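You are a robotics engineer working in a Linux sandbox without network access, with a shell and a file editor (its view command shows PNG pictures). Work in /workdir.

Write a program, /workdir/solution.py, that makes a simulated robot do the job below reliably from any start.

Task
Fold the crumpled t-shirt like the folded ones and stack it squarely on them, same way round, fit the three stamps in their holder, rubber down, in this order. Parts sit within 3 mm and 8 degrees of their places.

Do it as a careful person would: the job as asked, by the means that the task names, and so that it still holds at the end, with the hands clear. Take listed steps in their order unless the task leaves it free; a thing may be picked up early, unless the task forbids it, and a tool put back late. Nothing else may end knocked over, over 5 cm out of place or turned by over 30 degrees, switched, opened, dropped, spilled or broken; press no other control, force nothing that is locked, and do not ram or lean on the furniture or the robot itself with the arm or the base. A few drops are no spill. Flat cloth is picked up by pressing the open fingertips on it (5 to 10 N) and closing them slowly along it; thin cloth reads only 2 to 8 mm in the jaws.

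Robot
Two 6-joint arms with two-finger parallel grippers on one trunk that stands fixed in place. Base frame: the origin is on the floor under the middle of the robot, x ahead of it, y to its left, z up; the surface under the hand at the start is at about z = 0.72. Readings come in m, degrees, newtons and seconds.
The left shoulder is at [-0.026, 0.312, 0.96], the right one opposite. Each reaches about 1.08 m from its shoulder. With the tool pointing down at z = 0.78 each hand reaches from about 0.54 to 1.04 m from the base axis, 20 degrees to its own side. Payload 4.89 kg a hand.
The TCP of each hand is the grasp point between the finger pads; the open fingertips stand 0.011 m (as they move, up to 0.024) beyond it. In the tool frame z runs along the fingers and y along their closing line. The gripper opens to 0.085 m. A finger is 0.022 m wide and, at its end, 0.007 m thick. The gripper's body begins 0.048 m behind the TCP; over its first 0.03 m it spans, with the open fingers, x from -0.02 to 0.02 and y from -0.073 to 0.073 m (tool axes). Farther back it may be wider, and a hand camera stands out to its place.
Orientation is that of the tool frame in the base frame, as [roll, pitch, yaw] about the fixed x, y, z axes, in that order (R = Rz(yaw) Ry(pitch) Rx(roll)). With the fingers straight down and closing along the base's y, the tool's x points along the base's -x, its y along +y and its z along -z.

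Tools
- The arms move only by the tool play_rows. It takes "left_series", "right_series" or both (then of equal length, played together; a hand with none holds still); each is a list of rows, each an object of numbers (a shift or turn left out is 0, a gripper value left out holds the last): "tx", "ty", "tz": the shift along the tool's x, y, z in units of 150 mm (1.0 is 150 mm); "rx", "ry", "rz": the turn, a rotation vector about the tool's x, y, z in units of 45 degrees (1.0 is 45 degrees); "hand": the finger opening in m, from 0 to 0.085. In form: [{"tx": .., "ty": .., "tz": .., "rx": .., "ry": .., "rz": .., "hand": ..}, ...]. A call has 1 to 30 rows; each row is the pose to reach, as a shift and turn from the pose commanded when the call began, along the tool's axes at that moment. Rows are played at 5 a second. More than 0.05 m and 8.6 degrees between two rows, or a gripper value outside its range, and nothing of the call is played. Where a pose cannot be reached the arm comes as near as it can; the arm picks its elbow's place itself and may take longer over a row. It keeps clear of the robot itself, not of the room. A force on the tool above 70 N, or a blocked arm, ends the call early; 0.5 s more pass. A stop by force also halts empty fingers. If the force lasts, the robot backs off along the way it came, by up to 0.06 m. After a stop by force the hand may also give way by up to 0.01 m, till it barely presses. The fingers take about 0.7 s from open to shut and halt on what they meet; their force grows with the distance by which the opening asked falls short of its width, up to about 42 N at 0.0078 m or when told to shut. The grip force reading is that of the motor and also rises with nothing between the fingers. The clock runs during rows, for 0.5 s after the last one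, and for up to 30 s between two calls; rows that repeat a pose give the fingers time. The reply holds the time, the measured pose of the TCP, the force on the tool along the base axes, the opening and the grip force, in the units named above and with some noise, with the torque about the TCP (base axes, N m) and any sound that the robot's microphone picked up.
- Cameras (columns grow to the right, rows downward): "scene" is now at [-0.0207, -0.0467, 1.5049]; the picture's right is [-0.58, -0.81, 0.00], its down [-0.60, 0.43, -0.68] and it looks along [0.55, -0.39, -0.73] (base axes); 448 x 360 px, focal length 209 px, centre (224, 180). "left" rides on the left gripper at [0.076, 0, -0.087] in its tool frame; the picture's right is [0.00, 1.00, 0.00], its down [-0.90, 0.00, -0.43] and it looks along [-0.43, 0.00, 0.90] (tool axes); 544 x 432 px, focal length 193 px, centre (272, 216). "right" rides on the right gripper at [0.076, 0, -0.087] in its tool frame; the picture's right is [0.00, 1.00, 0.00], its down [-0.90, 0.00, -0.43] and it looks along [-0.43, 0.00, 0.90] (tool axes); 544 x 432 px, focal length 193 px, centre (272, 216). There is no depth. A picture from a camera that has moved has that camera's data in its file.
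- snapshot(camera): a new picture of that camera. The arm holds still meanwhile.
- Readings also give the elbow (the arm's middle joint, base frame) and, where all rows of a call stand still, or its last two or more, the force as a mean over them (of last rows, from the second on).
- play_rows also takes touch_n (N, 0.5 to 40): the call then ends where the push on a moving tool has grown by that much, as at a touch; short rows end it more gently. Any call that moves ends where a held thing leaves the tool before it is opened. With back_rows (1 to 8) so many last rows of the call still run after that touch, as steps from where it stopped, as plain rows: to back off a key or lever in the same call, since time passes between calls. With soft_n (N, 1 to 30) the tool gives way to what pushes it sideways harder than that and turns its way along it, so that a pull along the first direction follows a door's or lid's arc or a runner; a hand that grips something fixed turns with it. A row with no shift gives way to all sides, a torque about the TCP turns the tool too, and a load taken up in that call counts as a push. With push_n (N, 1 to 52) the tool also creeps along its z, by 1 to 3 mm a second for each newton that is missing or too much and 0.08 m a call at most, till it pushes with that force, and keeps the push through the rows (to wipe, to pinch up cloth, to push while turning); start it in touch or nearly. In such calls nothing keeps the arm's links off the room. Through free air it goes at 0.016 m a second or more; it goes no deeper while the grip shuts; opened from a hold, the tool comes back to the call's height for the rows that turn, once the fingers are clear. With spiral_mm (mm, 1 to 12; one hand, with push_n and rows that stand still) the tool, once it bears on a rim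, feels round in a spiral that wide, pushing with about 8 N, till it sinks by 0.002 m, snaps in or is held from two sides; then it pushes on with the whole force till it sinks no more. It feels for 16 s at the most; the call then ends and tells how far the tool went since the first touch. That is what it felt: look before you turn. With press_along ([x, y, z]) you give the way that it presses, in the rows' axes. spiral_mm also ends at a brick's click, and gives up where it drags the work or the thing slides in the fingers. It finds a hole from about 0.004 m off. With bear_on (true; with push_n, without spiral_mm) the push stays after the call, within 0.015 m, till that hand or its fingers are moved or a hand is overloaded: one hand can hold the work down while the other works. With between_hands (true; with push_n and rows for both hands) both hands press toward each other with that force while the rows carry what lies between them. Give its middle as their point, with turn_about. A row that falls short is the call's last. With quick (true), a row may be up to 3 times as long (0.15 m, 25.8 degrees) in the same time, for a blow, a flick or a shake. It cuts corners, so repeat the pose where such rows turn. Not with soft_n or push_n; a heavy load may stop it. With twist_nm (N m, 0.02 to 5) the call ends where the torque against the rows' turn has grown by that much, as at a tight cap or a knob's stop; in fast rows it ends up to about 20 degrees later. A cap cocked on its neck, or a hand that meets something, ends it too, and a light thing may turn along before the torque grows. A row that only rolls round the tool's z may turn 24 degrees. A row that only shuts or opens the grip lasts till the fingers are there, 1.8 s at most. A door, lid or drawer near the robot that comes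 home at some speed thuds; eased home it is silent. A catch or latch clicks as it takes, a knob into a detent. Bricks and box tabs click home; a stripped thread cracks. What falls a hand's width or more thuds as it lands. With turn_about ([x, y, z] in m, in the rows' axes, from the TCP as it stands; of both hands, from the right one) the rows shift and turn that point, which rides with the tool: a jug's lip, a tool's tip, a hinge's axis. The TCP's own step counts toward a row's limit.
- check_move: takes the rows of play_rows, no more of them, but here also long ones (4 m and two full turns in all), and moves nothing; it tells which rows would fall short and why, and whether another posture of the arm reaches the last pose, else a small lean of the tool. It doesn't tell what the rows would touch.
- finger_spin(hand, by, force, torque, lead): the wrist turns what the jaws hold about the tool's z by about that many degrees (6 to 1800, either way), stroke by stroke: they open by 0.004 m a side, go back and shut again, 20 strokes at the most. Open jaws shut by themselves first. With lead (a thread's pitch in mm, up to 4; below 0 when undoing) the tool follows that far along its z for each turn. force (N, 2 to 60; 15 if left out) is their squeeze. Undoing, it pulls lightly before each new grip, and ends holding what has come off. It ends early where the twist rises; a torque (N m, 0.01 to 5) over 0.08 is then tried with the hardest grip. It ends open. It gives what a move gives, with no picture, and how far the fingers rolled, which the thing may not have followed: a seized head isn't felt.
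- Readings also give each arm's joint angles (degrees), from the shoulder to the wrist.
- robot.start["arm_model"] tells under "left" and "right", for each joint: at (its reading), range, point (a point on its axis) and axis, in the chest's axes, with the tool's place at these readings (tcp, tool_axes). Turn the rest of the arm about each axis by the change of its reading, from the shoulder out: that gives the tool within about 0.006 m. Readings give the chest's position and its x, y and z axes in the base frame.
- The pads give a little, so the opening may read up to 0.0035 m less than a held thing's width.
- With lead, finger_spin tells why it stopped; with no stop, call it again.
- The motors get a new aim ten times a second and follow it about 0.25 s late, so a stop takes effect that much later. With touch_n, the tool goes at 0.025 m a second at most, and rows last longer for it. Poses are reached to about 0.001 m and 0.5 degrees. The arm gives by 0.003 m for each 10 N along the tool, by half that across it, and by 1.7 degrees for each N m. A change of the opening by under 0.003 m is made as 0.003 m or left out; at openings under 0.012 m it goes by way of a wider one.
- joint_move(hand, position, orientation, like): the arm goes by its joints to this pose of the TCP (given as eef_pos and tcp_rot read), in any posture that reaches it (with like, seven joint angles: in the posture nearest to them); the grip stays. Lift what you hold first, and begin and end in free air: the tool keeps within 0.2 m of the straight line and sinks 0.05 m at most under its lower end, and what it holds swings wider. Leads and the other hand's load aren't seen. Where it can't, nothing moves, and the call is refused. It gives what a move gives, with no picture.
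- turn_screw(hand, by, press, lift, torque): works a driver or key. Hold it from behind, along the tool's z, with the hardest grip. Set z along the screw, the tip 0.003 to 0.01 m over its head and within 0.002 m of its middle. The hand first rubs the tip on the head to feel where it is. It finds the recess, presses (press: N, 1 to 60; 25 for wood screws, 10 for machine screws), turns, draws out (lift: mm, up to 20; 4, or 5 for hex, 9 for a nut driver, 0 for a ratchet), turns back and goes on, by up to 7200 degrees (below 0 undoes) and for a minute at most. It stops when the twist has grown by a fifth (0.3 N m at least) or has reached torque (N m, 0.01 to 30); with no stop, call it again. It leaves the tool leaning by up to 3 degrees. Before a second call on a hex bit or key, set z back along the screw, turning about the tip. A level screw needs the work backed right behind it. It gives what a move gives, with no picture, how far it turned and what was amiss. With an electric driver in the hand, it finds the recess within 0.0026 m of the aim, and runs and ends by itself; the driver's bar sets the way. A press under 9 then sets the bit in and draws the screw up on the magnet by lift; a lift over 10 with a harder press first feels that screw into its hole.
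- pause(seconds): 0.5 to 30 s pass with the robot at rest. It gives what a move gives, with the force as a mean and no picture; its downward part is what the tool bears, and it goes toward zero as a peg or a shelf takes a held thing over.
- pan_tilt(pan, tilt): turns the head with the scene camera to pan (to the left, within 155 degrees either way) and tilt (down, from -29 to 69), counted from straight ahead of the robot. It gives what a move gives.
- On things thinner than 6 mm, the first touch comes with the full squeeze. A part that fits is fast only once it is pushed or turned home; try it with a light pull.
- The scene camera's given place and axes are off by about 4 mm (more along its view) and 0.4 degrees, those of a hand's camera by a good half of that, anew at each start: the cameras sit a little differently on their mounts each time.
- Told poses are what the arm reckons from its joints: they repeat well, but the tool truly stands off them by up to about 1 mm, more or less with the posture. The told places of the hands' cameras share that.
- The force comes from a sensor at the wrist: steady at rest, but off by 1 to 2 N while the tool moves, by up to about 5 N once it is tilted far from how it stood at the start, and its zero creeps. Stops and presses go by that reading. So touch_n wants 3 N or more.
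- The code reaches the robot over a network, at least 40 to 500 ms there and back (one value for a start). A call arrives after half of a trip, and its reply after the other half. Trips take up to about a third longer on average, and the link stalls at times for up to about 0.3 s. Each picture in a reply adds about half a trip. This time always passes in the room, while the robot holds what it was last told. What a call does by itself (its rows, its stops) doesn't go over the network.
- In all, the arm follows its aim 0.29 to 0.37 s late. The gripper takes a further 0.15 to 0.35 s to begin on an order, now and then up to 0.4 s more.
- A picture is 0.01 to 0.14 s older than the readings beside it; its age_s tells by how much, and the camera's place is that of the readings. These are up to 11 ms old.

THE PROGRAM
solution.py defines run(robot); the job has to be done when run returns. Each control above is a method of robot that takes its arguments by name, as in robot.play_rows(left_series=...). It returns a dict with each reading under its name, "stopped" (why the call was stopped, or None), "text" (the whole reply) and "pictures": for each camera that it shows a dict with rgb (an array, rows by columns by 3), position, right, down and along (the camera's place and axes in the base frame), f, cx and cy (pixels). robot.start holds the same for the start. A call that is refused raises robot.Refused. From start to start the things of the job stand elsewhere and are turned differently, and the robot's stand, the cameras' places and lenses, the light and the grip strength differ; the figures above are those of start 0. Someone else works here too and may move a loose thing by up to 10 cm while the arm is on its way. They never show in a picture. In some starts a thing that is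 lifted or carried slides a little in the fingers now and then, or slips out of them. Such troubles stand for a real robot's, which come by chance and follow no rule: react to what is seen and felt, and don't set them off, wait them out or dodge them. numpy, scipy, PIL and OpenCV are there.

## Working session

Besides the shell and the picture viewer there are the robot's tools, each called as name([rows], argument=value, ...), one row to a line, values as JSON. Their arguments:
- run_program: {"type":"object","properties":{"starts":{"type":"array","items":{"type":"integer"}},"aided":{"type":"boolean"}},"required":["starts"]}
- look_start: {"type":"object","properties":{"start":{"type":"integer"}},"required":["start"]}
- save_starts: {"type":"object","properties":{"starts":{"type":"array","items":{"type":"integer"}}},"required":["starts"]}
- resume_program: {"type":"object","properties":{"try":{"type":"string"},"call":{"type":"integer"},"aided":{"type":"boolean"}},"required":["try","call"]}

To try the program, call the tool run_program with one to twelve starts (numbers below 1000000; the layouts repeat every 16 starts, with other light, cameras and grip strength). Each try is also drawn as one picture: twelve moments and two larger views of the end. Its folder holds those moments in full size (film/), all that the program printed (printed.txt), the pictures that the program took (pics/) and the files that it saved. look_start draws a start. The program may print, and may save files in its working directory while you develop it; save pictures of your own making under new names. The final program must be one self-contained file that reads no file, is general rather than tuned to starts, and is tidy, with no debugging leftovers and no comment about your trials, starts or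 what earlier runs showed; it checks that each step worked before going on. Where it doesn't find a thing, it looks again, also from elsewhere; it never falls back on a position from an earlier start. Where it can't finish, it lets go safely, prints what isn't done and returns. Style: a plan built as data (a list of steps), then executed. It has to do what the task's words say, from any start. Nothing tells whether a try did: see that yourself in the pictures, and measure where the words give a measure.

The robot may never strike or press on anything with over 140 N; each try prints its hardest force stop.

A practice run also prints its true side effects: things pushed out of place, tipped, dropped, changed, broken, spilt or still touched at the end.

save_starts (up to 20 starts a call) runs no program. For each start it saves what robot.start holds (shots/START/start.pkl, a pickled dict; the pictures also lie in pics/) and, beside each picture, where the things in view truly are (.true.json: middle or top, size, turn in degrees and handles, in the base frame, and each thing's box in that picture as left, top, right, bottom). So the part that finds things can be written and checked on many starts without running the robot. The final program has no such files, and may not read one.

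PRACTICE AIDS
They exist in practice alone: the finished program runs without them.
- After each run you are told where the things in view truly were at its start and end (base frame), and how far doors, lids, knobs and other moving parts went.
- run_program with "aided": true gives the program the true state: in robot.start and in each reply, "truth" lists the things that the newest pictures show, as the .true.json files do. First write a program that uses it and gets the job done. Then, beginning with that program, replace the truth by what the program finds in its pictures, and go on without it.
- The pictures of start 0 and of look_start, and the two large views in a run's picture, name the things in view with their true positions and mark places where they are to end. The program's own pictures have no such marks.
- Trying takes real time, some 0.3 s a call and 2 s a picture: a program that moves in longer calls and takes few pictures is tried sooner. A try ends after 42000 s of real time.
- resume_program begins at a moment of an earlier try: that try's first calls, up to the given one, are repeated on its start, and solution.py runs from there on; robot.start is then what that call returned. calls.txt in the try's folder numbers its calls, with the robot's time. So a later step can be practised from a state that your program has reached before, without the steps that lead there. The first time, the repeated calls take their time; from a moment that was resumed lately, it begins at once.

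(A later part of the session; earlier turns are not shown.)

```bash
cd /workdir && cat src/i_fold.py src/j_stamps.py src/k_plan.py src/c_parts.py
```

```text
# ---------------------------------------------------------------- steps: folding and stacking

CROSS_FOLD_X = -0.226
CROSS_HOLDS = ((0.068, -0.068), (0.076, -0.076))
CARRY_DEPTH, CARRY_SPAN, CARRY_REST = 0.05, 0.065, 0.02


def fold_track(start, end, rest):
    """From a pinch in an arc over to the end, the fingers leaning back onto the fold."""
    over, t = end - start[:2], np.linspace(0.25, 1, 4)
    turn = 2 * wrap(bearing(over) - bearing(start[4:]))
    heights = 0.004 + (rest - 0.004) * t + 0.4 * norm(over) * np.sin(np.pi * t)
    return np.vstack([start, pose(start[:2] + np.outer(1 - np.cos(np.pi * t), over / 2), TABLE_Z + heights,
                                  start[3] + turn * t, np.outer(-30 * t, unit(over)))])


def side_tracks(outline, side):
    """Tracks that fold in the sleeve and the hem's corner where these stand out on this side, the longer first."""
    x, y = outline[:, 0], side * outline[:, 1]
    line = np.interp(x, *np.transpose(FOLDED_SIDE[:-3:-1]))
    tracks = []
    for beyond in sorted((np.where(zone, y - line, -1) for zone in (x > -0.25, x < -0.38)), key=np.max, reverse=True):
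        if beyond.max() > 0.013:
            edge_x = x[beyond > beyond.max() - 0.02].mean()
            i = np.argmax(beyond - 10 * abs(x - edge_x) - (beyond < beyond.max() - 0.03))
            start = pinch_pose(outline[i], vec(0, -side), min(PINCH_DEPTH, 0.005 + beyond[i] / 2))
            end_y = min(2 * line[i] - side * start[1] + 0.004, side * start[1] - 0.03)
            tracks.append(fold_track(start, vec(min(x[i], -0.1), side * end_y), 0.018))
    return tracks


def collar_edge(outline, y):
    """The point of an outline's collar end that lies so far from its middle line."""
    return outline[np.argmin(abs(outline[:, 1] - y) + (outline[:, 0] < -0.1))]


def cross_tracks(outline, offsets):
    """Tracks that fold the collar end over the hem end."""
    tracks = []
    for y in offsets:
        start = pinch_pose(collar_edge(outline, y), vec(-1, 0))
        tracks.append(fold_track(start, vec(2 * CROSS_FOLD_X - start[0] + 0.004, start[1]), 0.026))
        tracks[-1][1:, 5] -= 6 * np.sign(y)
    return tracks


def carry_tracks(outline, z, places, pile):
    """Tracks that lift the folded shirt by its collar and lay it on the pile, for each of its places."""
    start = pinch_pose(collar_edge(outline, 0.0), vec(-1, 0), CARRY_DEPTH, z)
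    lift = pose(start[:2] - (0.12, 0), PILE_Z + 0.26, start[3])
    lay = lay_track(start[:2] + (0.02, 0), start[3], vec(1, 0), 0.18, 25, CARRY_REST, 0.01, PILE_Z)
    lay[:3, 4] = -15
    return chained(tracks_at([[start, lift]], places), tracks_at([lay], pile))


def folding_margins(room, places, outline):
    """The margins for all folds at each place; one hand will do for the sides, but two are better."""
    margins = [margins_of(room, tracks_at(cross_tracks(STRIP[0], CROSS_HOLDS[0]), places))]
    for tracks in filter(None, (side_tracks(outline, side) for side in (1, -1))):
        singly = np.min([margins_of(room, tracks_at([track], places)) for track in tracks], 0)
        margins.append(np.maximum(margins_of(room, tracks_at(tracks, places)), np.minimum(singly, 0.025)))
    return np.min(margins, 0)


def places_to_fold(room, pile):
    """The best places for the flat shirt, and their margins."""
    side = np.array([(0.01, 0.05), (-0.1, 0.22), (-0.19, 0.195), (-0.2, 0.155), (-0.435, 0.15)])
    places, clear = room.places(np.vstack([side, side[::-1] * (1, -1)]), 2500)
    fitness = soft_least(clear + 0.012, margins_of(room, tracks_at(flat_tracks(HEM_HOLD, True), places)))
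    good = np.argsort(-fitness)[:700]
    places, fitness = places[good], fitness[good]
    folded = np.column_stack([placed(vec(2 * CROSS_FOLD_X, 0), places), places[:, 2] + 180])
    carrying = margins_of(room, carry_tracks(PACKET[0], TABLE_Z, folded, pile))
    fitness = soft_least(fitness, folding_margins(room, places, FLAT[0]) - 0.005, carrying)
    good = fitting(fitness, 80)
    return places[good], fitness[good]


def shirt_as(work, *shapes):
    """The shirt's place, and its outline in its own frame; it has to have one of these shapes."""
    cloth = find_shirt(work)
    fits = [cloth.find(shape, work.shirt_angle + np.arange(-20, 21, 5)) for shape in shapes] if cloth else []
    fit = max(fits, key=lambda fit: fit.share, default=None)
    if not fit or fit.share < 0.6:
        raise Spoilt("the shirt has lost its shape")
    work.shirt_angle = fit.place[2]
    return fit.place, unplaced(cloth.outline, fit.place)


def fold_over(work, place, *choices):
    """Folds along the first of these sets of tracks for which the arms have room, or else the roomiest."""
    ways = []
    for tracks in choices:
        ways.append(best_way(work.room, tracks_at(tracks, place)))
        if ways[-1].margin > work.leeway - 0.015:
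            break
    way = max(ways, key=lambda way: way.margin)
    if way.margin < BARELY:
        raise Spoilt("the shirt lies out of reach")
    work.pinch(way)
    work.move(*legs_of(way.poses, GENTLE))
    work.release()


def fold_side(work, side):
    """Folds one side in, and again whatever of it still stands out."""
    for folds_left in range(4, -1, -1):
        place, outline = shirt_as(work, *STAGES[side])
        tracks = side_tracks(outline, side)
        if not tracks:
            return
        if folds_left:
            fold_over(work, place, tracks, tracks[:1])
    raise Spoilt("a side of the shirt still stands out")


def fold_across(work):
    """Folds the collar end over the hem end, which brings the collar and the print on top."""
    if not is_packet(find_shirt(work)):
        place, outline = shirt_as(work, STRIP)
        fold_over(work, place, *(cross_tracks(outline, offsets) for offsets in CROSS_HOLDS))
        work.shirt_near = placed(vec(1.5 * CROSS_FOLD_X, 0), place)
        if not is_packet(find_shirt(work)):
            raise Spoilt("the folded shirt is not neat")


def is_packet(cloth):
    fit = cloth and cloth.packet()
    return bool(fit) and fit.share > 0.8 and 0.03 < cloth.area < 0.047


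def stack_seen(work):
    return Cloth(work.look(placed(vec(-PACKET_LENGTH / 2, 0), work.pile), 0.33, PILE_Z + 0.015, 0.3, 0.0015))


def carry_to_pile(work, cloth, z):
    """Lifts the folded shirt by its collar and lays it on the pile."""
    place = cloth.packet().place
    way = best_way(work.room, carry_tracks(unplaced(cloth.outline, place), z, place, work.pile))
    if way.margin < ENOUGH:
        raise Spoilt("the folded shirt lies out of reach")
    work.cloth = cloth
    work.pinch(way, CARRY_SPAN)
    work.carry(*legs_of(way.poses, GENTLE, 0, 1), *legs_of(way.poses, 0.3, 1, 2))
    work.move(*legs_of(way.poses, 0.15, 2))
    work.release()


def stack_shirt(work):
    """Lays the folded shirt on the pile, and lays it anew if it is not square with it."""
    cloth, z = find_shirt(work), TABLE_Z
    if not is_packet(cloth):
        raise Spoilt("the shirt has come unfolded")
    work.pile = find_pile(work, placed(vec(-PACKET_LENGTH / 2, 0), work.pile))
    for _ in range(3):
        carry_to_pile(work, cloth, z)
        cloth, z = stack_seen(work), PILE_Z
        if not is_packet(cloth):
            raise Spoilt("the shirt has come unfolded")
        place = cloth.packet().place
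        corners = vec(0, -PACKET_LENGTH)[:, None] * (1, 0)
        if norm(placed(corners, place) - placed(corners, work.pile)).max() < 0.02:
            return
    raise Spoilt("the shirt does not lie squarely on the pile")


# ---------------------------------------------------------------- steps: fitting the stamps

TIP_HEIGHT = 0.016
FINGER_PLAY = 0.014


def room_for_grip(work, views, stamp, place, yaw, width):
    """The margin of the open fingers to what stands round the stamp, and of the gripper's body to the pile."""
    grid = views[0].grid
    standing = sum(view.blue() | view.wooden() & ~view.orange() for view in views) == len(views)
    own = abs(unplaced(grid.points, place)) < np.ptp(stamp.shape[0], axis=0) / 2 + 0.004
    fingers = [(x, side * (width + FINGER_PLAY + y) / 2) for x in (-0.011, 0, 0.011) for y in (0, 0.022) for side in (1, -1)]
    free = -grid.read(grid.depth(grid.opened(standing & ~own.all(-1), 0.003)), placed(fingers, (*place[:2], yaw)), -1)
    body = placed([(x, y) for x in (-0.08, 0.02) for y in (-0.07, 0, 0.07)], (*place[:2], yaw))
    return 2 * min(free.min(), 0.02) - 0.01 * by_pile(work, body, 0.01).sum()


def way_to_pocket(work, stamp, place, views):
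    """The best way from a grip on the stamp down into its pocket."""
    pocket = placed(stamp.pocket, work.holder)
    on_holder = (abs(unplaced(place[:2], work.holder)) < HOLDER_SIZE / 2).all()
    past_pile = by_pile(work, np.linspace(place[:2], pocket, 20), 0.035).any()
    tips = TIP_HEIGHT + vec(RIM_Z if on_holder else TABLE_Z, *[PILE_Z + (0.07 if past_pile else 0.003)] * 2,
                            RIM_Z + 0.005, POCKET_Z)
    tracks, merits = [], []
    for angle, width in stamp.widths.items():
        merit = room_for_grip(work, views, stamp, place, place[2] + angle, width)
        for turn in np.arange(0, 360, stamp.symmetry):
            yaws = angle + vec(place[2], place[2], *[work.holder[2] + turn] * 3)
            tracks.append([pose([place[:2]] * 2 + [pocket] * 3, tips + fingertip(width) - fingertip(0), yaws)])
            merits.append(merit)
    way = best_way(work.room, tracks, vec(*merits), may_lean=False)
    if way.margin < ENOUGH - 0.02:
        raise Setback(f"the {stamp.name} stamp is out of reach")
    return way


def grip_stamp(work, stamp, place, way):
    (hand, poses), = way.poses.items()
    width = stamp.widths[min(stamp.widths, key=lambda angle: abs(wrap(poses[0, 3] - place[2] - angle, 180)))]
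    work.travel({hand: raised(poses[0], 0.045)}, {hand: width + FINGER_PLAY})
    mark_near(work.view(hand, place[:2], TABLE_Z + STAMP_HEIGHT, 0.04, 0.001), stamp, place[:2], 0.009)
    work.move(Leg({hand: raised(poses[0], 0.022)}, 0.1))
    if cut_short(work.play(Leg({hand: poses[0]}, 0.03), touch_n=7)):
        raise Setback("a finger met something beside the stamp")
    work.way = way
    work.move(grip_leg([hand], width - 0.01))
    if abs(work.gap(hand) + 0.001 - width) > 0.004:
        raise Setback(f"the fingers do not hold the {stamp.name} stamp squarely")


def lower_into_pocket(work, way):
    """Sets the stamp down in its pocket, and feels round for that if it comes to rest on the rim."""
    (hand, poses), = way.poses.items()
    work.carry(*legs_of(way.poses, 0.1, 0, 1), *legs_of(way.poses, GENTLE, 1, 2), *legs_of(way.poses, 0.1, 2, 3))
    work.play(Leg({hand: raised(poses[-1], -0.006)}, 0.015), touch_n=5)
    if work.pose(hand)[2] > poses[-1, 2] + 0.003:
        work.play(Leg({hand: work.aim(hand)}), push_n=12, spiral_mm=7)
    if work.gap(hand) < EMPTY_GAP or work.pose(hand)[2] > poses[-1, 2] + 0.004:
        raise Setback("the stamp does not go into its pocket")
    work.release(FINGER_PLAY)


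def pressed_home(work, stamp, hand):
    """Presses on the stamp in its pocket with shut fingers, and tells whether its top is as low as it should be."""
    seated = pose(placed(stamp.pocket, work.holder), POCKET_Z + STAMP_HEIGHT + fingertip(0), work.pose(hand)[3])
    work.move(Leg({hand: raised(seated, 0.04)}, GENTLE), grip_leg([hand], 0.0), Leg({hand: raised(seated, 0.012)}, 0.1))
    work.play(Leg({hand: raised(seated, -0.008)}, 0.015), touch_n=8)
    height = work.pose(hand)[2] - seated[2]
    work.move(Leg({hand: raised(seated, 0.05)}, GENTLE))
    return abs(height) < 0.0025


def fit_stamp(work, stamp):
    place, views = find_stamp(work, stamp)
    way = way_to_pocket(work, stamp, place, views)
    grip_stamp(work, stamp, place, way)
    lower_into_pocket(work, way)
    if not pressed_home(work, stamp, *way.poses):
        raise Setback(f"the {stamp.name} stamp does not sit in its pocket")


# ---------------------------------------------------------------- the plan

Step = namedtuple("Step", "name action arguments needs attempts", defaults=((), None, 4))

PLAN = [
    Step("survey the tables", survey, attempts=3),
    Step("spread the shirt out on its face", spread_shirt, needs="survey the tables", attempts=8),
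    Step("fold in one side", fold_side, (1,), "spread the shirt out on its face"),
    Step("fold in the other side", fold_side, (-1,), "fold in one side"),
    Step("fold the collar end over", fold_across, needs="fold in the other side"),
    Step("stack the shirt on the pile", stack_shirt, needs="fold the collar end over"),
    Step("measure the holder", find_holder, needs="survey the tables", attempts=2),
    *(Step(f"fit the {stamp.name} stamp", fit_stamp, (stamp,), "measure the holder", 6) for stamp in STAMPS),
    Step("take the hands clear", Worker.travel, ({},), attempts=2),
]
REDO_FROM = 1


def run(robot):
    work, done, failures, index = Worker(robot), {None}, Counter(), 0
    while index < len(PLAN):
        step = PLAN[index]
        if step.needs not in done or failures[step.name] >= step.attempts:
            index += 1
            continue
        try:
            step.action(work, *step.arguments)
            done.add(step.name)
            index += 1
        except Setback as setback:
            print(f"{step.name}: {setback}")
            failures[step.name] += 1
            work.let_go()
            if isinstance(setback, Spoilt) and failures[step.name] < step.attempts:
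                done -= {later.name for later in PLAN[REDO_FROM:]}
                index = REDO_FROM
    missing = [step.name for step in PLAN if step.name not in done]
    print("Not done: " + "; ".join(missing) if missing else "All steps are done.")


# ---------------------------------------------------------------- the stamps and their holder
# The holder's own x runs across it. A stamp's own x lies the same way when it sits in its pocket.

def rectangle(length, width):
    return resampled(np.array([(1, 1), (-1, 1), (-1, -1), (1, -1)]) * (length / 2, width / 2), 0.002)


def circle(width):
    return resampled(heading(np.arange(0, 360, 5)) * width / 2, 0.002)


Stamp = namedtuple("Stamp", "name mark shape widths symmetry pocket")
STAMPS = (Stamp("square", View.red, rectangle(0.044, 0.044), {0: 0.044, 90: 0.044}, 90, vec(0, 0.075)),
          Stamp("round", View.yellow, circle(0.048), dict.fromkeys(range(0, 180, 15), 0.048), 15, vec(0, -0.005)),
          Stamp("oblong", View.green, rectangle(0.056, 0.03), {0: 0.03, 90: 0.056}, 180, vec(0, -0.08)))
STAMP_HEIGHT = 0.032
HOLDER_SIZE = vec(0.0755, 0.2235)
RIM_Z, POCKET_Z = 0.733, 0.7255


def aligned(shape, grid, mask, place, reaches=(0.015, 0.01, 0.006, 0.004, 0.003, 0.002, 0.002)):
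    """The shape moved onto the mask's outline: its place, its scale and the share of it that fits."""
    own, own_normals = shape
    outline, outline_normals = grid.outline(mask, 0.001)
    tree = cKDTree(np.hstack([outline, 0.004 * outline_normals]))
    place, scale = np.array(place, float), 1.0
    for reach in reaches:
        arms, normals = turned(own * scale, place[2]), turned(own_normals, place[2])
        distance, index = tree.query(np.hstack([place[:2] + arms, 0.004 * normals]))
        weights = np.maximum(1 - (distance / reach) ** 2, 0)
        misses = np.sum((outline[index] - place[:2] - arms) * normals, -1)
        slopes = np.column_stack([normals, np.sum(turned(arms, 90) * normals, -1), np.sum(arms * normals, -1)])
        weighted = slopes.T * weights
        step = np.linalg.solve(weighted @ slopes + np.diag([0.1, 0.1, 1e-3, 2e-3]), weighted @ misses)
        place += vec(*step[:2], np.degrees(step[2]))
        scale *= 1 + step[3]
    return place, scale, np.mean(distance < 0.002)


def holder_in(view, near):
    """The holder's place, either way round."""
    grid = view.grid
    pieces = blobs(grid, grid.opened(view.orange(), 0.002), 0.002)
    if pieces:
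        core = min(pieces, key=lambda piece: norm(grid.points[piece] - near).min())
        table = np.median(view.red_blue[grid.ring(core, 0.015, 0.04) & view.seen])
        tinted = view.seen & (view.red_blue > 0.6 * table + 0.4 * np.median(view.red_blue[core]))
        mask = max(blobs(grid, grid.opened(tinted, 0.002)), key=lambda piece: (piece & core).sum())
        guesses = [box_round(grid.points[part]) for part in (mask, core)]
        place, scale, share = max((aligned(rectangle(*HOLDER_SIZE), grid, mask, guess) for guess in guesses),
                                  key=lambda fit: fit[2])
        if share > 0.6 and abs(scale - 1) < 0.05:
            return place
    raise Setback("the holder is not in view")


def pockets_matched(view, place):
    """The holder's place, turned the way round in which the pockets' rims lie on edges in the picture."""
    shades = cv2.GaussianBlur(view.light, (0, 0), 2.0)
    edges = np.hypot(*np.gradient(shades))
    rims = np.vstack([stamp.shape[0] + 0.001 * stamp.shape[1] + stamp.pocket for stamp in STAMPS])
    return max((place, place + (0, 0, 180)), key=lambda way: np.sqrt(view.grid.read(edges, placed(rims, way))).mean())


def marks_in(view, stamp):
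    """The places where the stamp's mark shows on wood."""
    grid, wood = view.grid, view.wooden() & ~view.red() & ~view.orange()
    marks = blobs(grid, grid.opened(stamp.mark(view), 0.001), 0.00004)[:20]
    return [grid.points[mark].mean(0) for mark in marks
            if grid.area(mark) < 0.0012 and wood[grid.ring(mark, 0.003, 0.007)].mean() > 0.6]


def mark_near(view, stamp, near, within):
    for mark in marks_in(view, stamp):
        if norm(mark - near) < within:
            return mark
    raise Setback(f"the {stamp.name} stamp is not where it was seen")


def stamp_in(view, stamp, near):
    """The stamp's place, from the outline of its top."""
    grid, middle = view.grid, mark_near(view, stamp, near, 0.04)
    distance, mark = norm(grid.points - middle), stamp.mark(view)
    wood = (distance < 0.019) & ~grid.grown(mark, 0.002) & view.wooden()
    top = view.seen & (view.red_blue > np.median(view.red_blue[wood]) - 0.22)
    top &= view.red_green < np.median(view.red_green[wood]) + 0.13
    top = ndimage.binary_fill_holes(top | grid.grown(mark & (distance < 0.018), 0.001) | (distance < 0.01))
    top = min(blobs(grid, grid.opened(top & (distance < 0.042), 0.003)), key=lambda piece: distance[piece].min())
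    fits = [aligned(stamp.shape, grid, top, (*middle, angle)) for angle in range(0, stamp.symmetry, 30)]
    place, scale, share = max(fits, key=lambda fit: fit[2])
    if share < 0.5 or abs(scale - 1) > 0.12:
        raise Setback(f"the {stamp.name} stamp's outline is unclear")
    return place
```

```bash
cd /workdir && cat dev/dbg.py dev/e9.py dev/mock.py dev/mockall.sh dev/build.sh dev/stk.py dev/seq.py dev/zoom.py dev/lib.py
```

```text
# ---- dev harness
import time, json, traceback, inspect
LOG=open('log.txt','w'); T0=time.time(); CAP=100
np.set_printoptions(precision=3,suppress=True,linewidth=200)
def log(*a,**k): print(*a,file=LOG,flush=True)
HEAPS={0:(.462,-.886),1:(.362,-.058),2:(.385,-.039),3:(.429,-.774),4:(.363,-.822),5:(.376,-.895),6:(.852,-.318),7:(.39,-.868),8:(.392,-.117),9:(.364,-.062),10:(.344,-.027),11:(.424,-.176),12:(.462,-.009),13:(.355,-.019),14:(.41,-.075),15:(.326,-.047)}
SKIP={'play_rows','f','call','snapshot','view','play','move','travel','run','run0','<module>','<listcomp>','<genexpr>','<lambda>','where','w'}
def where(n=2):
    f=inspect.currentframe().f_back; out=[]
    while f and len(out)<n and f.f_code.co_name not in('run0','run'):
        if f.f_code.co_name not in SKIP: out.append(f.f_code.co_name)
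        f=f.f_back
    return '-'.join(out[::-1])
class Spy:
    def __init__(s,robot):
        s.r=robot; s.start=robot.start; s.Refused=robot.Refused; s.n=0; s.true={}; s.note(s.start); s.last=s.start
    def note(s,r):
        for t in r.get('truth',[]):
            if t['name']=='folded blue t-shirt' and t['centre'][2]<.74: continue
            s.true[t['name']]=t
    def layout(s):
        c=s.true['blue t-shirt']['centre'][:2]; return min(HEAPS,key=lambda k:norm(vec(*HEAPS[k])-c))
    def __getattr__(s,name):
        def f(**k):
            t=time.time()
            if t-T0>CAP*60: raise RuntimeError('time cap')
            try: r=getattr(s.r,name)(**k)
            except s.Refused as e: log('REFUSED',name,e); raise
            s.n+=1; s.note(r)
            if 'left_eef_pos' in r: s.last=r
            if name=='check_move': return r
            if name=='snapshot':
                sh=s.true.get('blue t-shirt'); tag=where()
                log(s.n,'snap',k['camera'],tag,*([sh.get('lies_open'),sh.get('top_z')] if sh else []))
                p=dict(r['pictures'][k['camera']]); fn='s%03d_%s_%s'%(s.n,k['camera'],tag)
                cv2.imwrite(fn+'.png',p.pop('rgb')[:,:,::-1]); p={a:np.array(b).tolist() for a,b in p.items()}
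                if sh and 'own_corners' in sh: p['own']=sh['own_corners']+[sh['neck']]
                p['gap']=s.last.get(k['camera']+'_finger_gap',0); p['joints']=[s.last[h+'_eef_pos']+s.last[h+'_tcp_rot'] for h in HANDS]; json.dump(s.true,open('true%03d.json'%s.n,'w'))
                json.dump(p,open(fn+'.json','w')); return r
            log(s.n,where(1),*['%s=%s'%(a.replace('_series','')[:5],b if 'series' not in a else len(b)) for a,b in k.items() if a!='quick'],'real %.0f'%(time.time()-t),'t',r.get('t'),(r.get('stopped') or '').replace('stopped in row','STOP').replace('the force on the tool changed by as much as was asked','touch').split('; the commanded')[0][:110],
              *['%s %s F%s g%s/%s'%(h[0],r.get(h+'_eef_pos'),r.get(h+'_contact_force'),r.get(h+'_finger_gap'),r.get(h+'_grasp_force')) for h in HANDS if h+'_series' in k])
            extra=[l for l in r['text'].split('\n') if l and not l.startswith(('t:','left_','right_','chest','head','left joints','right joints','stopped in'))]
            if extra: log('     ',extra)
            return r
        return f
Worker_check=Worker.check_cloth_unmoved
def traced(fn,show):
    def w(*a,**k):
        t=time.process_time(); r=fn(*a,**k); log('  #',where(1),fn.__name__,show(r,*a),'cpu %.1f'%(time.process_time()-t)); return r
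    return w
def why(room,poses):
    P={**PARKED,**poses}; T={'apart':arms_apart(P['left'],P['right'])}
    for h,p in poses.items():
        st=posture(h,p).stretch; m=arm_margin(room,h,p)
        T.update({h[0]+'far':STRETCH_LIMIT+.01-st,h[0]+'near':st-STRETCH_LEAST,h[0]+'roll':.002*(ROLL_LIMIT-abs(roll(h,p))),h[0]+'self':clear_of_itself(arm_links(h,p)),h[0]+'tall':np.where(m<arm_margin(None,h,p),m,1.)})
    return ','.join('%s@%.1f:%.0f'%(k,T[k].argmin()/BETWEEN,T[k].min()*1000) for k in sorted(T,key=lambda k:T[k].min())[:2])
best_way=traced(best_way,lambda r,room,*a:'%.3f %s %s'%(r.margin,why(room,r.poses),{h:(p[0,:4].round(2).tolist(),p[-1].round(2).tolist()) for h,p in r.poses.items()}))
Cloth.find=traced(Cloth.find,lambda r,c,sh,*a:'%s %.2f %s area %.2f print %s'%([k for k,v in globals().items() if v is sh],r.share,r.place,c.area/SHIRT_AREA,bool(c.print)))
Cloth.packet=traced(Cloth.packet,lambda r,c:r and '%.2f %s area %.4f'%(r.share,r.place,c.area))
Worker.check_cloth_unmoved=traced(Worker.check_cloth_unmoved,lambda r,w,h:vec(*w.unmoved)*1e4)
agreed_place=traced(agreed_place,lambda r,p,s:'%s from %s'%(r.round(4).tolist(),np.round(p,4).tolist()))
places_to_fold=traced(places_to_fold,lambda r,*a:'%s %s'%(r[0][0],r[1][[0,-1]]))
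folding_margins=traced(folding_margins,lambda r,*a:'%.3f'%r.max())
run0=run; print0=print
def print(*a,**k):
    if 'file' not in k: log('PRINT',*a)
    print0(*a,**k)
def setup(spy): pass
def run(robot):
    global SPY
    SPY=Spy(robot)
    try: setup(SPY); run0(SPY)
    except Exception: log(traceback.format_exc()); print0('CRASH')

def oblique(work,c,z,ang):
    for a in ang:
        ch=[]
        for hand in HANDS:
            for d in (0,-20,20):
                yaw=a+d; p=pose(c-0.13*heading(yaw),z+0.075,yaw); p[3]-=360*np.round(roll(hand,p)/360); ch.append((min(both_margin(work.room,{hand:p}),.02)-1e-4*abs(d),hand,p))
        m,hand,p=max(ch,key=lambda c:c[0])
        if m>0: work.travel({hand:p},{hand:OPEN}); work.snapshot(hand)
def seen(work,tag,side=True):
    c=stack_seen(work); f=c.packet(); sh=SPY.true['blue t-shirt']
    o=unplaced(c.outline,work.pile); log('SEEN',tag,'x %.3f %.3f y %.3f %.3f'%(o[:,0].min(),o[:,0].max(),o[:,1].min(),o[:,1].max()),sh['top_z'],unplaced(np.array(sh['corners']+[sh['neck']])[:,:2],work.pile).round(3).tolist())
    if side: oblique(work,placed(vec(-.107,0),work.pile),.79,work.pile[2]+vec(180,90))
    return c
def at_pile(work,pts,yaw):
    way=best_way(work.room,tracks_at([[pose(vec(x,y),z,yaw) for x,y,z in pts]],work.pile),may_lean=False); (hand,p),=way.poses.items(); return hand,p[::BETWEEN]
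def stack_shirt(work):
    cloth=find_shirt(work)
    if not is_packet(cloth): raise Spoilt("the shirt has come unfolded")
    pl=cloth.packet().place; oblique(work,placed(vec(-.107,0),pl),.75,pl[2]+vec(180,90))
    work.pile = find_pile(work, placed(vec(-PACKET_LENGTH / 2, 0), work.pile)); log('PILE',work.pile)
    carry_to_pile(work, cloth, TABLE_Z)
    try:
        seen(work,'laid')
        hand,P=at_pile(work,[(x,0,PILE_Z+.015) for x in (-.17,-.11,-.05)],0)
        work.travel({hand:raised(P[0],.08)},{hand:0.03})
        for p in P:
            work.move(Leg({hand:raised(work.pose(hand),p[2]+.07-work.pose(hand)[2])},GENTLE),Leg({hand:raised(p,.07)},GENTLE),Leg({hand:raised(p,.025)},.1)); work.play(Leg({hand:p},.025),touch_n=5)
        work.move(Leg({hand:raised(p,.08)},GENTLE))
        seen(work,'patted')
        work.travel({hand:raised(P[0],.08)},{hand:0.0})
        for p in P:
            work.move(Leg({hand:raised(p,.07)},GENTLE,{hand:0.0}),grip_leg([hand],0.0),Leg({hand:raised(p,.025)},.1)); work.play(Leg({hand:p},.025),touch_n=3)
            q=work.pose(hand); work.move(*[Leg({hand:raised(q,.002+fingertip(g)-fingertip(0))},.02,{hand:g}) for g in (.02,.04,.055,.07)],grip_leg([hand],.07),Leg({hand:raised(p,.07)},GENTLE))
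        seen(work,'spread')
    except Setback as e: log('treat',e)
PLAN[5]=PLAN[5]._replace(action=stack_shirt)
# kinematic mock with a scripted shirt. usage: mock.py layout
import sys,pickle,json,os,glob
L=int(sys.argv[1]); os.makedirs(f'/workdir/tmp/mock{L}',exist_ok=True); os.chdir(f'/workdir/tmp/mock{L}')
exec(compile(open('/workdir/solution.py').read(),'/workdir/solution.py','exec'))
def load(f):
    p={k:np.array(v) if isinstance(v,list) else v for k,v in json.load(open(f[:-4]+'.json')).items()}; p['rgb']=cv2.imread(f)[:,:,::-1].copy(); return p
SV=sorted(glob.glob(f'/workdir/runs/009_start{L}/s*sv*.png')); VIEWS=[View(load(f),ROOM_GRID,TABLE_Z,None if 'scene' in f else .085) for f in SV]
Room0=Room; ROOM=Room0(VIEWS); Room=lambda v:ROOM
T={}
for f in glob.glob(f'/workdir/shots/{L}/pics/*.true.json'):
    for t in json.load(open(f))['things']:
        if not(t['name'].startswith('folded') and t['centre'][2]<.74): T[t['name']]=t
for f in glob.glob(f'/workdir/runs/009_start{L}/true*.json'): T.update(json.load(open(f)))
t=T.get('folded blue t-shirt') if L!=6 else dict(centre=[.35,.2],yaw=-45); PC=vec(*t['centre'][:2],t['yaw']+90); PILE=vec(*placed(vec(.107,0),PC),PC[2])
HOLD=vec(*ROOM.middle(ROOM.holders[0]),PC[2]); ST={s.name:vec(*T[s.name+' stamp']['centre'][:2],T[s.name+' stamp']['yaw']+90) if s.name+' stamp' in T else vec(*placed(vec(-.1,s.pocket[1]),HOLD),20) for s in STAMPS}
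hp=load(glob.glob('/workdir/runs/007_start2/s*heap*.png')[0]); c=vec(*HEAPS[2]); HEAP=Cloth(View(hp,Grid(c-.2,c+.2,.002),.728,.085)).outline-c
o=T['blue t-shirt']; full=lambda a,b:pattern(a,b)[0]
SH=dict(poly=HEAP,place=vec(*HEAPS[L],bearing(vec(*o['own_corners'][3][:2])-HEAPS[L])-bearing(hp['own'][3,:2]-c)),pr=None,n=0)
class Mock:
    class Refused(Exception): pass
    def __init__(s):
        s.start=pickle.load(open(f'/workdir/shots/{L}/start.pkl','rb')); s.st=dict(s.start); s.st['text']=''; s.st['t']=0; s.start['truth']=list(T.values()); s.held=None
    def pan_tilt(s,**k): return dict(s.st)
    def snapshot(s,camera):
        if camera=='scene': return dict(pictures=s.start['pictures'],text='')
        R=Rotation.from_euler('xyz',s.st[camera+'_tcp_rot'],degrees=True).as_matrix()
        p=dict(position=s.st[camera+'_eef_pos']+R@[.076,0,-.087],right=R@[0,1,0],down=R@[-.9025,0,-.4307],along=R@[-.4307,0,.9025],f=192.7,cx=272,cy=216)
        im=np.full((432,544,3),(200,186,156),np.uint8)
        def fill(q,z,col): cv2.fillPoly(im,[(np.stack(project(p,q,z),-1).clip(-2000,2000)*16).round().astype('i4')],col,cv2.LINE_AA,4)
        def pr(pl,z):
            for y,r,col in ((.049,.02,(220,70,70)),(0,.024,(240,240,230)),(-.049,.014,(50,130,90))): fill(placed(circle(2*r)[0]+(0,y),pl),z,col)
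        B=(105,146,158); fill(placed(PACKET[0],PILE),.758,B); pr(vec(*placed(vec(-.138,0),PILE),PILE[2]),.758)
        z=SH.get('z',.728); fill(placed(SH['poly'],SH['place']),z,B)
        if SH['pr'] is not None: pr(vec(*placed(vec(*SH['pr'][:2]),SH['place']),SH['place'][2]+SH['pr'][2]),z)
        fill(placed(rectangle(*HOLDER_SIZE)[0],HOLD),RIM_Z,(230,140,68))
        for st in STAMPS: fill(placed(st.shape[0]+st.pocket,HOLD),RIM_Z,(190,116,56))
        for st,col in zip(STAMPS,((220,80,70),(230,205,70),(70,130,95))): fill(placed(st.shape[0],ST[st.name]),.752,(205,160,100)); fill(placed(circle(.014)[0],ST[st.name]),.752,col)
        p['rgb']=im; return dict(pictures={camera:p},text='')
    def play_rows(s,**k):
        a=Arms(s); a.readings=s.st; R0={h:Rotation.from_euler('xyz',s.st[h+'_tcp_rot'],degrees=True) for h in HANDS}; p0={h:vec(*s.st[h+'_eef_pos']) for h in HANDS}
        hs=[h for h in HANDS if h+'_series' in k]; n=len(k[hs[0]+'_series']); assert n<=30; s.st['t']=round(s.st['t']+n*.2+1,1); w=where(1)
        for i in range(n):
            for h in hs:
                v=np.array([[0]*6]+[list(r.values())[:6] for r in k[h+'_series']]); d=v[i+1]-v[i]; q=3 if k.get('quick') else 1
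                assert (Rotation.from_rotvec(v[i,3:]*45,degrees=True).inv()*Rotation.from_rotvec(v[i+1,3:]*45,degrees=True)).magnitude()<.15*q and norm(d[:3])*.15<=.05*q,(d,q)
                s.st[h+'_eef_pos']=(p0[h]+R0[h].apply(v[i+1,:3]*.15*(.2 if w=='pull_taut' else .6 if 'touch_n' in k and w!='grip_stamp' else 1))).round(4).tolist(); s.st[h+'_tcp_rot']=(R0[h]*Rotation.from_rotvec(v[i+1,3:]*45,degrees=True)).as_euler('xyz',degrees=True).tolist()
                if 'hand' in k[h+'_series'][i]: s.st[h+'_finger_gap']=max(.004,k[h+'_series'][i]['hand']+.009*(w=='grip_stamp'))
                p=a.pose(h); st=posture(h,p).stretch
                if arm_margin(ROOM,h,p)<-.008: log('WARN margin',h,i,p,arm_margin(ROOM,h,p),arm_margin(None,h,p))
                if st>.815 or st<.16 or abs(roll(h,p))>168: log('WARN',h,i,p,st,roll(h,p))
            ap=arms_apart(a.pose('left'),a.pose('right'))
            if ap<-.005: log('WARN apart',i,ap)
        return dict(s.st)
rel0=Worker.release
def release(w,*a):
    who=where(4); P=w.way.poses; E=np.array([p[-1] for p in P.values()]); S=np.array([p[-1-4*BETWEEN] for p in P.values()]); d=unit((E-S).mean(0)[:2]); m=E[:,:2].mean(0); ang=bearing(d)
    F0=np.array([p[0] for p in P.values()]); FU=(E[norm(F0[:,:2]-SH['place'][:2]).argmin(),:2]-m)@turned(d,90)>0
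    if 'draw_out' in who: SH.update(poly=np.array([(.02,.01),(-.15,.07),(-.47,.08),(-.46,-.08),(-.15,-.04),(.02,-.01)]),place=vec(*m,ang),pr=(-.23,.01,-90),z=.728)
    elif 'by_ends' in who: SH.update(poly=np.vstack([[(-.105,0)],OPEN_SIDE[5:],np.multiply(OPEN_SIDE[:4:-1],(1,-1))]),place=vec(*(m+.11*d),ang),pr=(-.14,0,0) if FU else None)
    elif 'lay_flat' in who: SH.update(poly=FLAT[0],place=vec(*(m-.395*d),ang+180),pr=None)
    elif 'fold_side' in who: SH['n']+=len(P); SH.update(poly=[0,full(SLANTED_SIDE,OPEN_SIDE),full(FOLDED_SIDE,OPEN_SIDE),full(FOLDED_SIDE,SLANTED_SIDE),STRIP[0],STRIP[0]][SH['n']])
    elif 'fold_across' in who: SH.update(poly=PACKET[0],place=vec(*placed(vec(-.44,0),SH['place']),SH['place'][2]+180),pr=(-.15,0,0))
    elif 'carry_to' in who: SH.update(place=PILE,z=.777)
    rel0(w,*a)
Worker.release=release
t=time.time(); run(Mock()); print0('time',time.time()-t)
cd /workdir; printf '%s\n' ${@:-0 1 3 4 5 6 8 9 10 11 13 14} | xargs -P2 -I{} sh -c 'timeout 130 python dev/mock.py {} > tmp/mock{}.out 2>&1'
for L in ${@:-0 1 3 4 5 6 8 9 10 11 13 14}; do echo "== $L $(grep best_way tmp/mock$L/log.txt | head -16| awk '{printf "%s:%s ",substr($2,1,5),$4*1000}') $(grep -c WARN tmp/mock$L/log.txt)W $(grep -o ' t [0-9.]*' tmp/mock$L/log.txt | tail -1)"; grep -E 'PRINT|Error' tmp/mock$L/log.txt | grep -v 'All steps' | uniq | head -3 | cut -c1-150; done
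#!/bin/sh
cd /workdir; cat src/*.py "$@" > solution.py; python -c "import ast;ast.parse(open('solution.py').read())"; wc -l solution.py
# stk.py run starts: top views (pile frame) of stack_seen shots + oblique crops
exec(open('/workdir/dev/lib.py').read())
run=int(sys.argv[1]); ims=[]; N=int(os.environ.get('N',6)); OB=int(os.environ.get('OB',1))
class G2:
    def __init__(s,pl,h,c): g=Grid((-.107-h,-h),(-.107+h,h),c); s.own=g; s.points=placed(g.points,pl); s.cell=c
for L in sys.argv[2:]:
    d=glob.glob(f'/workdir/runs/{run:03d}_*{L}')[0] if L[0]=='_' else f'/workdir/runs/{run:03d}_start{L}'
    lg=open(d+'/log.txt').read().split('\n'); pl=[vec(*map(float,l[6:-1].split())) for l in lg if l.startswith('PILE')][-1]; row=[]
    for f in sorted(glob.glob(d+'/s*stack_seen*png')+(glob.glob(d+'/s*oblique*png') if OB else [])):
        p=load(f); n=os.path.basename(f)[1:4]
        if 'oblique' in f: im=cv2.resize(p['rgb'][20:260,122:422],(320,256),interpolation=cv2.INTER_CUBIC)
        else:
            g=G2(pl,.16,.00125); im=up(View(p,g,.777).rgb); dots(im,g.own,rectangle(.229,.189)[0][::3]+(-.107,0),(255,0,0),1,0)
            if 'own' in p:
                for q,col in zip(p['own'],((255,0,0),(255,128,0),(0,255,0),(0,255,255),(255,0,255))): dots(im,g.own,unplaced(q[:2],pl),col,1,2)
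        row.append(label(np.ascontiguousarray(im),'%s:%s'%(L,n)))
    while len(row)%N: row.append(row[0]*0)
    ims+=row
save(ims,N)
# seq.py run start [start..]: top views of the shirt at each look
exec(open('/workdir/dev/lib.py').read())
run=int(sys.argv[1]); ims=[]; N=int(os.environ.get('N',8)); K=float(os.environ.get('K',.003)); A=int(os.environ.get('A',0)); B=int(os.environ.get('B',999))
for L in sys.argv[2:]:
    fs=[f for f in sorted(set(shot(run,L,'find_shirt')+shot(run,L,'stack_shirt-look')+shot(run,L,'on_pile'))) if A<=int(os.path.basename(f)[1:4])<=B]; row=[]
    lg=open(f'/workdir/runs/{run:03d}_start{L}/log.txt').read().split('\n')
    for f in fs:
        p=load(f); n=int(os.path.basename(f)[1:4])
        if 'own' in p: c=(p['own'][:,:2].max(0)+p['own'][:,:2].min(0))/2
        else: c=(p['position']+p['along']*(p['position'][2]-.72)/-p['along'][2])[:2]+0; c=c+unit(p['position'][:2]-c)*.15
        g=Grid(c-.34,c+.34,K); v=View(p,g,.728); im=up(v.rgb)
        i=next(k for k,l in enumerate(lg) if l.startswith('%d snap'%n)); nx=''
        for l in lg[i+1:]:
            if 'best_way' in l: nx=l.split()[1]
            if l[:1].isdigit(): break
        if 'own' in p:
            for q,col in zip(p['own'],((255,0,0),(255,128,0),(0,255,0),(0,255,255),(255,0,255))): dots(im,g,q[:2],col,1,2)
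        row.append(label(label(im,'%s:%d %s'%(L,n,nx)),'%.2f %.2f'%tuple(c),im.shape[0]-5))
    while len(row)%N: row.append(row[0]*0)
    ims+=row
save(ims,N)
# zoom.py run:start:n ... : large top views with truth z
exec(open('/workdir/dev/lib.py').read())
ims=[]; K=float(os.environ.get('K',.0013)); H=float(os.environ.get('H',.3))
for a in sys.argv[1:]:
    r,L,n=a.split(':'); f=glob.glob(f'/workdir/runs/{int(r):03d}_*start{L}/s{int(n):03d}*png')[0]; p=load(f)
    c=(p['own'][:,:2].max(0)+p['own'][:,:2].min(0))/2; g=Grid(c-H,c+H,K); v=View(p,g,.728)
    if os.environ.get('C',1): m=v.blue(); mu=v.rgb[m].mean(0); im=up((v.rgb-mu)*2.2+(110,140,160))
    for q,col in zip(p['own'],((255,0,0),(255,128,0),(0,255,0),(0,255,255),(255,0,255))): dots(im,g,q[:2],col,1,2)
    ims.append(label(label(im,a),' '.join('%.0f'%(z*1000-720) for z in p['own'][:,2]),30))
save(ims,int(os.environ.get('N',4)))
import glob,json,sys,pickle,os,time
for f in sorted(glob.glob('/workdir/src/*.py')): exec(compile(open(f).read(),f,'exec'))
np.set_printoptions(precision=4,suppress=True,linewidth=200)
def load(f):
    p={k:np.array(v) if isinstance(v,list) else v for k,v in json.load(open(f[:-4]+'.json')).items()}; p['rgb']=cv2.imread(f)[:,:,::-1].copy(); return p
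def shot(run,s,pat): return sorted(glob.glob(f'/workdir/runs/{run:03d}_start{s}/s*{pat}*png'))
def truth(f): return json.load(open(os.path.dirname(f)+'/true'+os.path.basename(f)[1:4]+'.json'))
def up(im,k=1): 
    im=np.ascontiguousarray(np.clip(im,0,255).astype('u1')[::-1,::-1])
    if im.ndim==2: im=np.dstack([im]*3)
    return cv2.resize(im,None,fx=k,fy=k,interpolation=cv2.INTER_NEAREST if k>=1 else cv2.INTER_AREA)
def px(g,p,k=1):
    n=np.array(g.points.shape[:2]); i=(n-.5-(np.asarray(p)-g.low)/g.cell)*k
    return np.round(i[...,::-1]).astype(int)
def dots(im,g,pts,col,k=1,r=1):
    for q in px(g,np.reshape(pts,(-1,2)),k): cv2.circle(im,(int(q[0]),int(q[1])),r,col,-1)
def label(im,t,y=14): cv2.putText(im,t,(3,y),0,.45,(0,0,0),3); cv2.putText(im,t,(3,y),0,.45,(255,255,0),1); return im
def save(ims,cols,out='/workdir/tmp/a.png'):
    H=max(i.shape[0] for i in ims); W=max(i.shape[1] for i in ims)
    ims=[cv2.copyMakeBorder(i,0,H-i.shape[0],0,W-i.shape[1],0) for i in ims]
    while len(ims)%cols: ims.append(ims[0]*0)
    cv2.imwrite(out,np.vstack([np.hstack(ims[i:i+cols]) for i in range(0,len(ims),cols)])[:,:,::-1])
```

```bash
cd /workdir && OB=1 N=6 python dev/stk.py 14 6 10 13 && echo ok
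```

```text
ok
```

View /workdir/tmp/a.png

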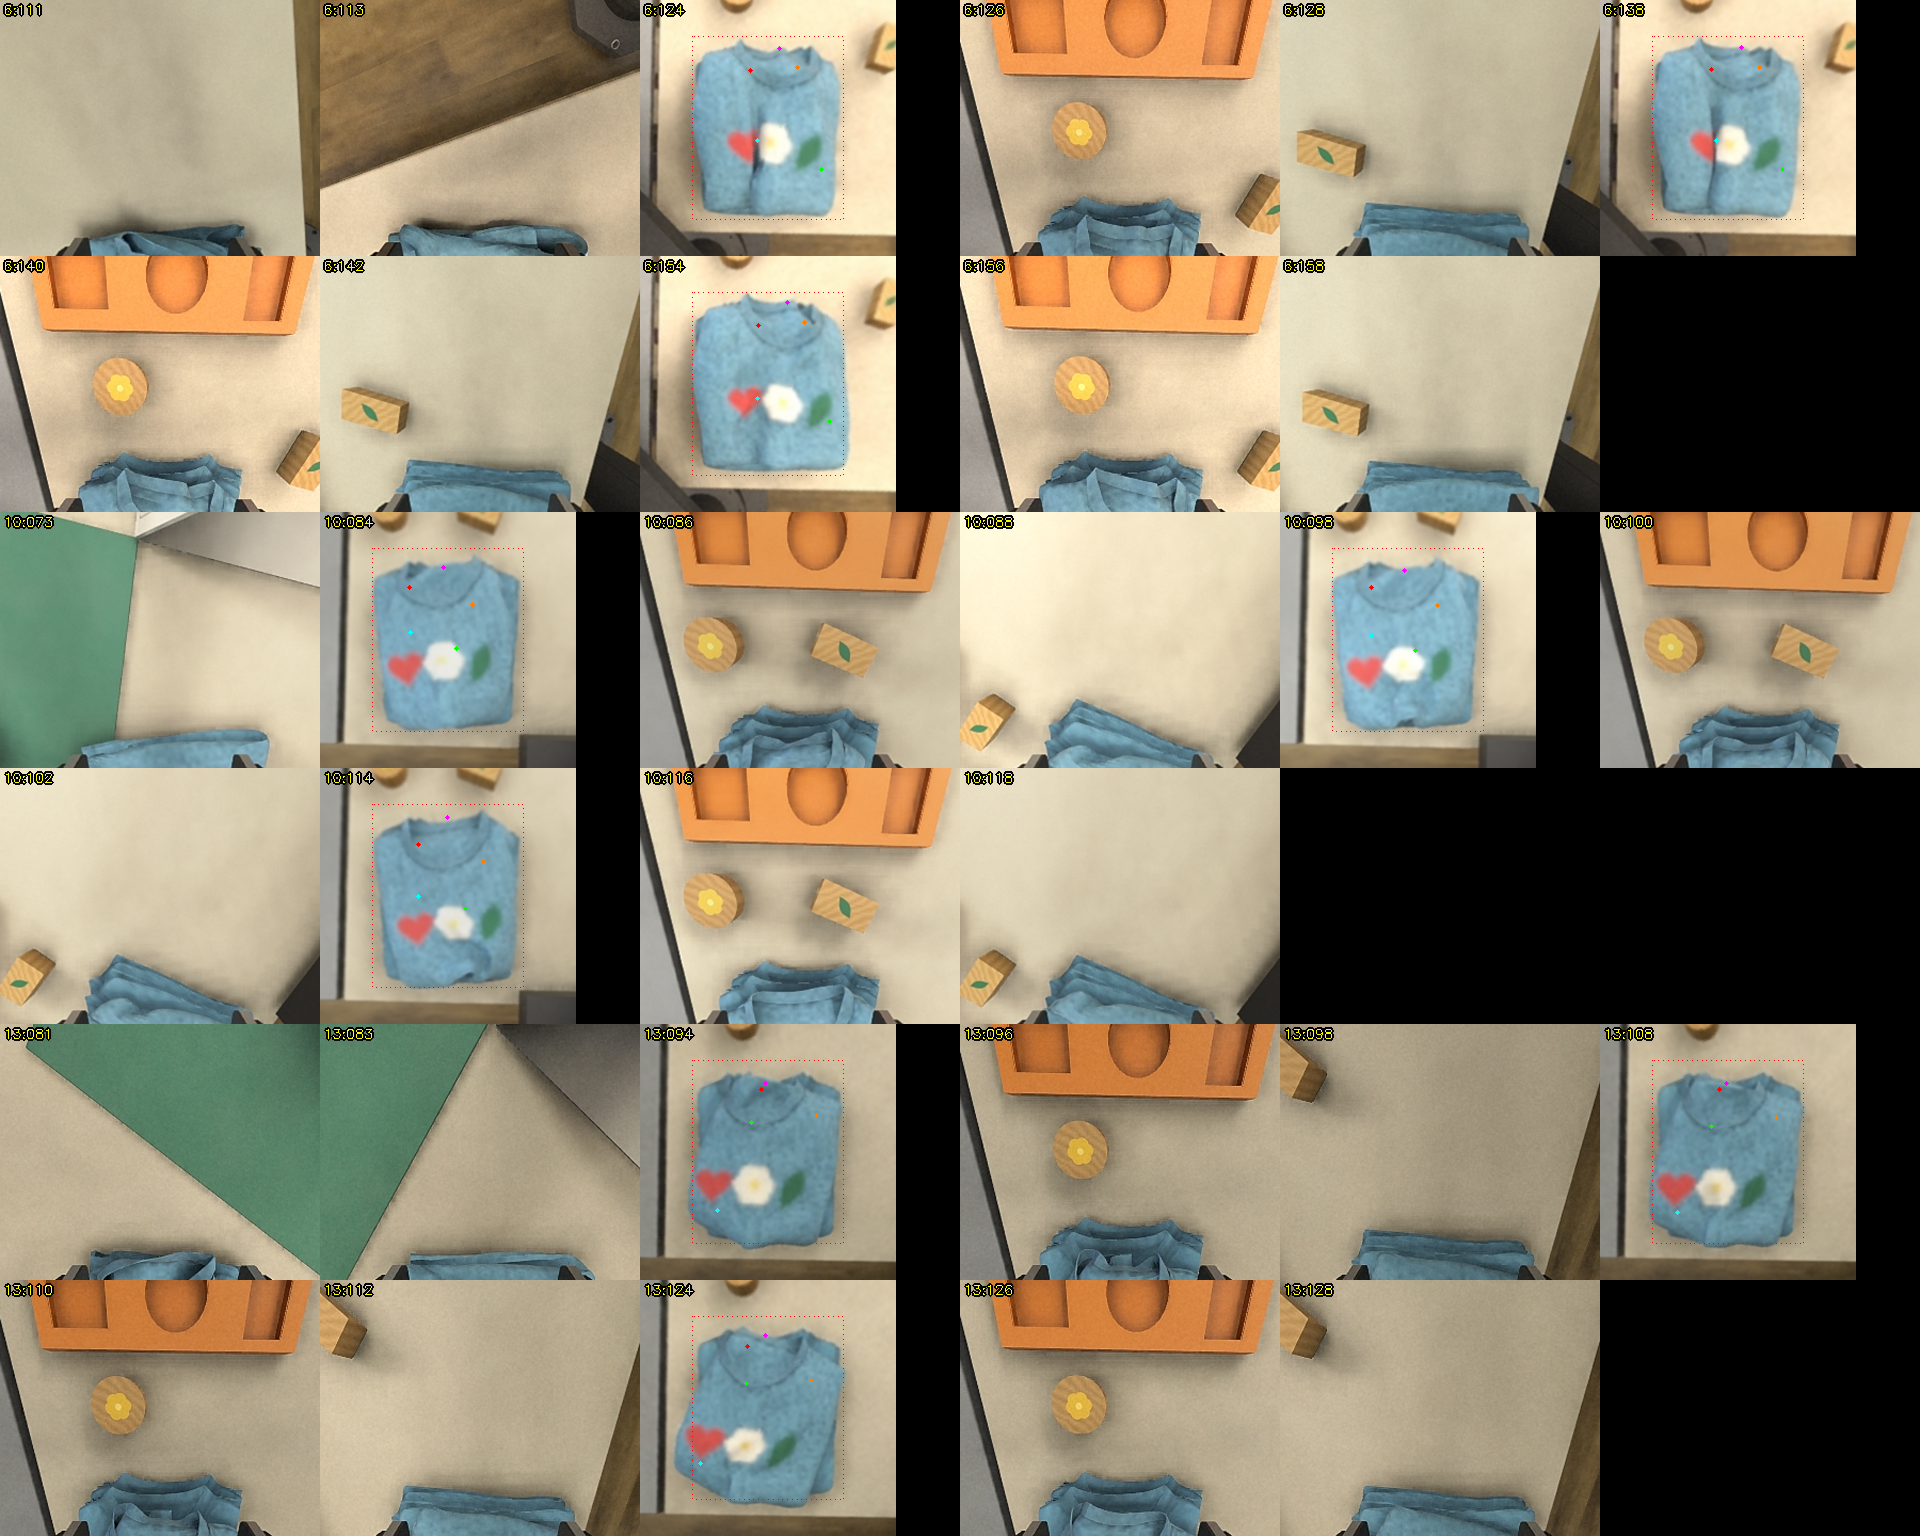

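```bash
cd /workdir && B=110 N=8 python dev/seq.py 14 0 1 6 10 13 && echo ok
```

```text
ok
```

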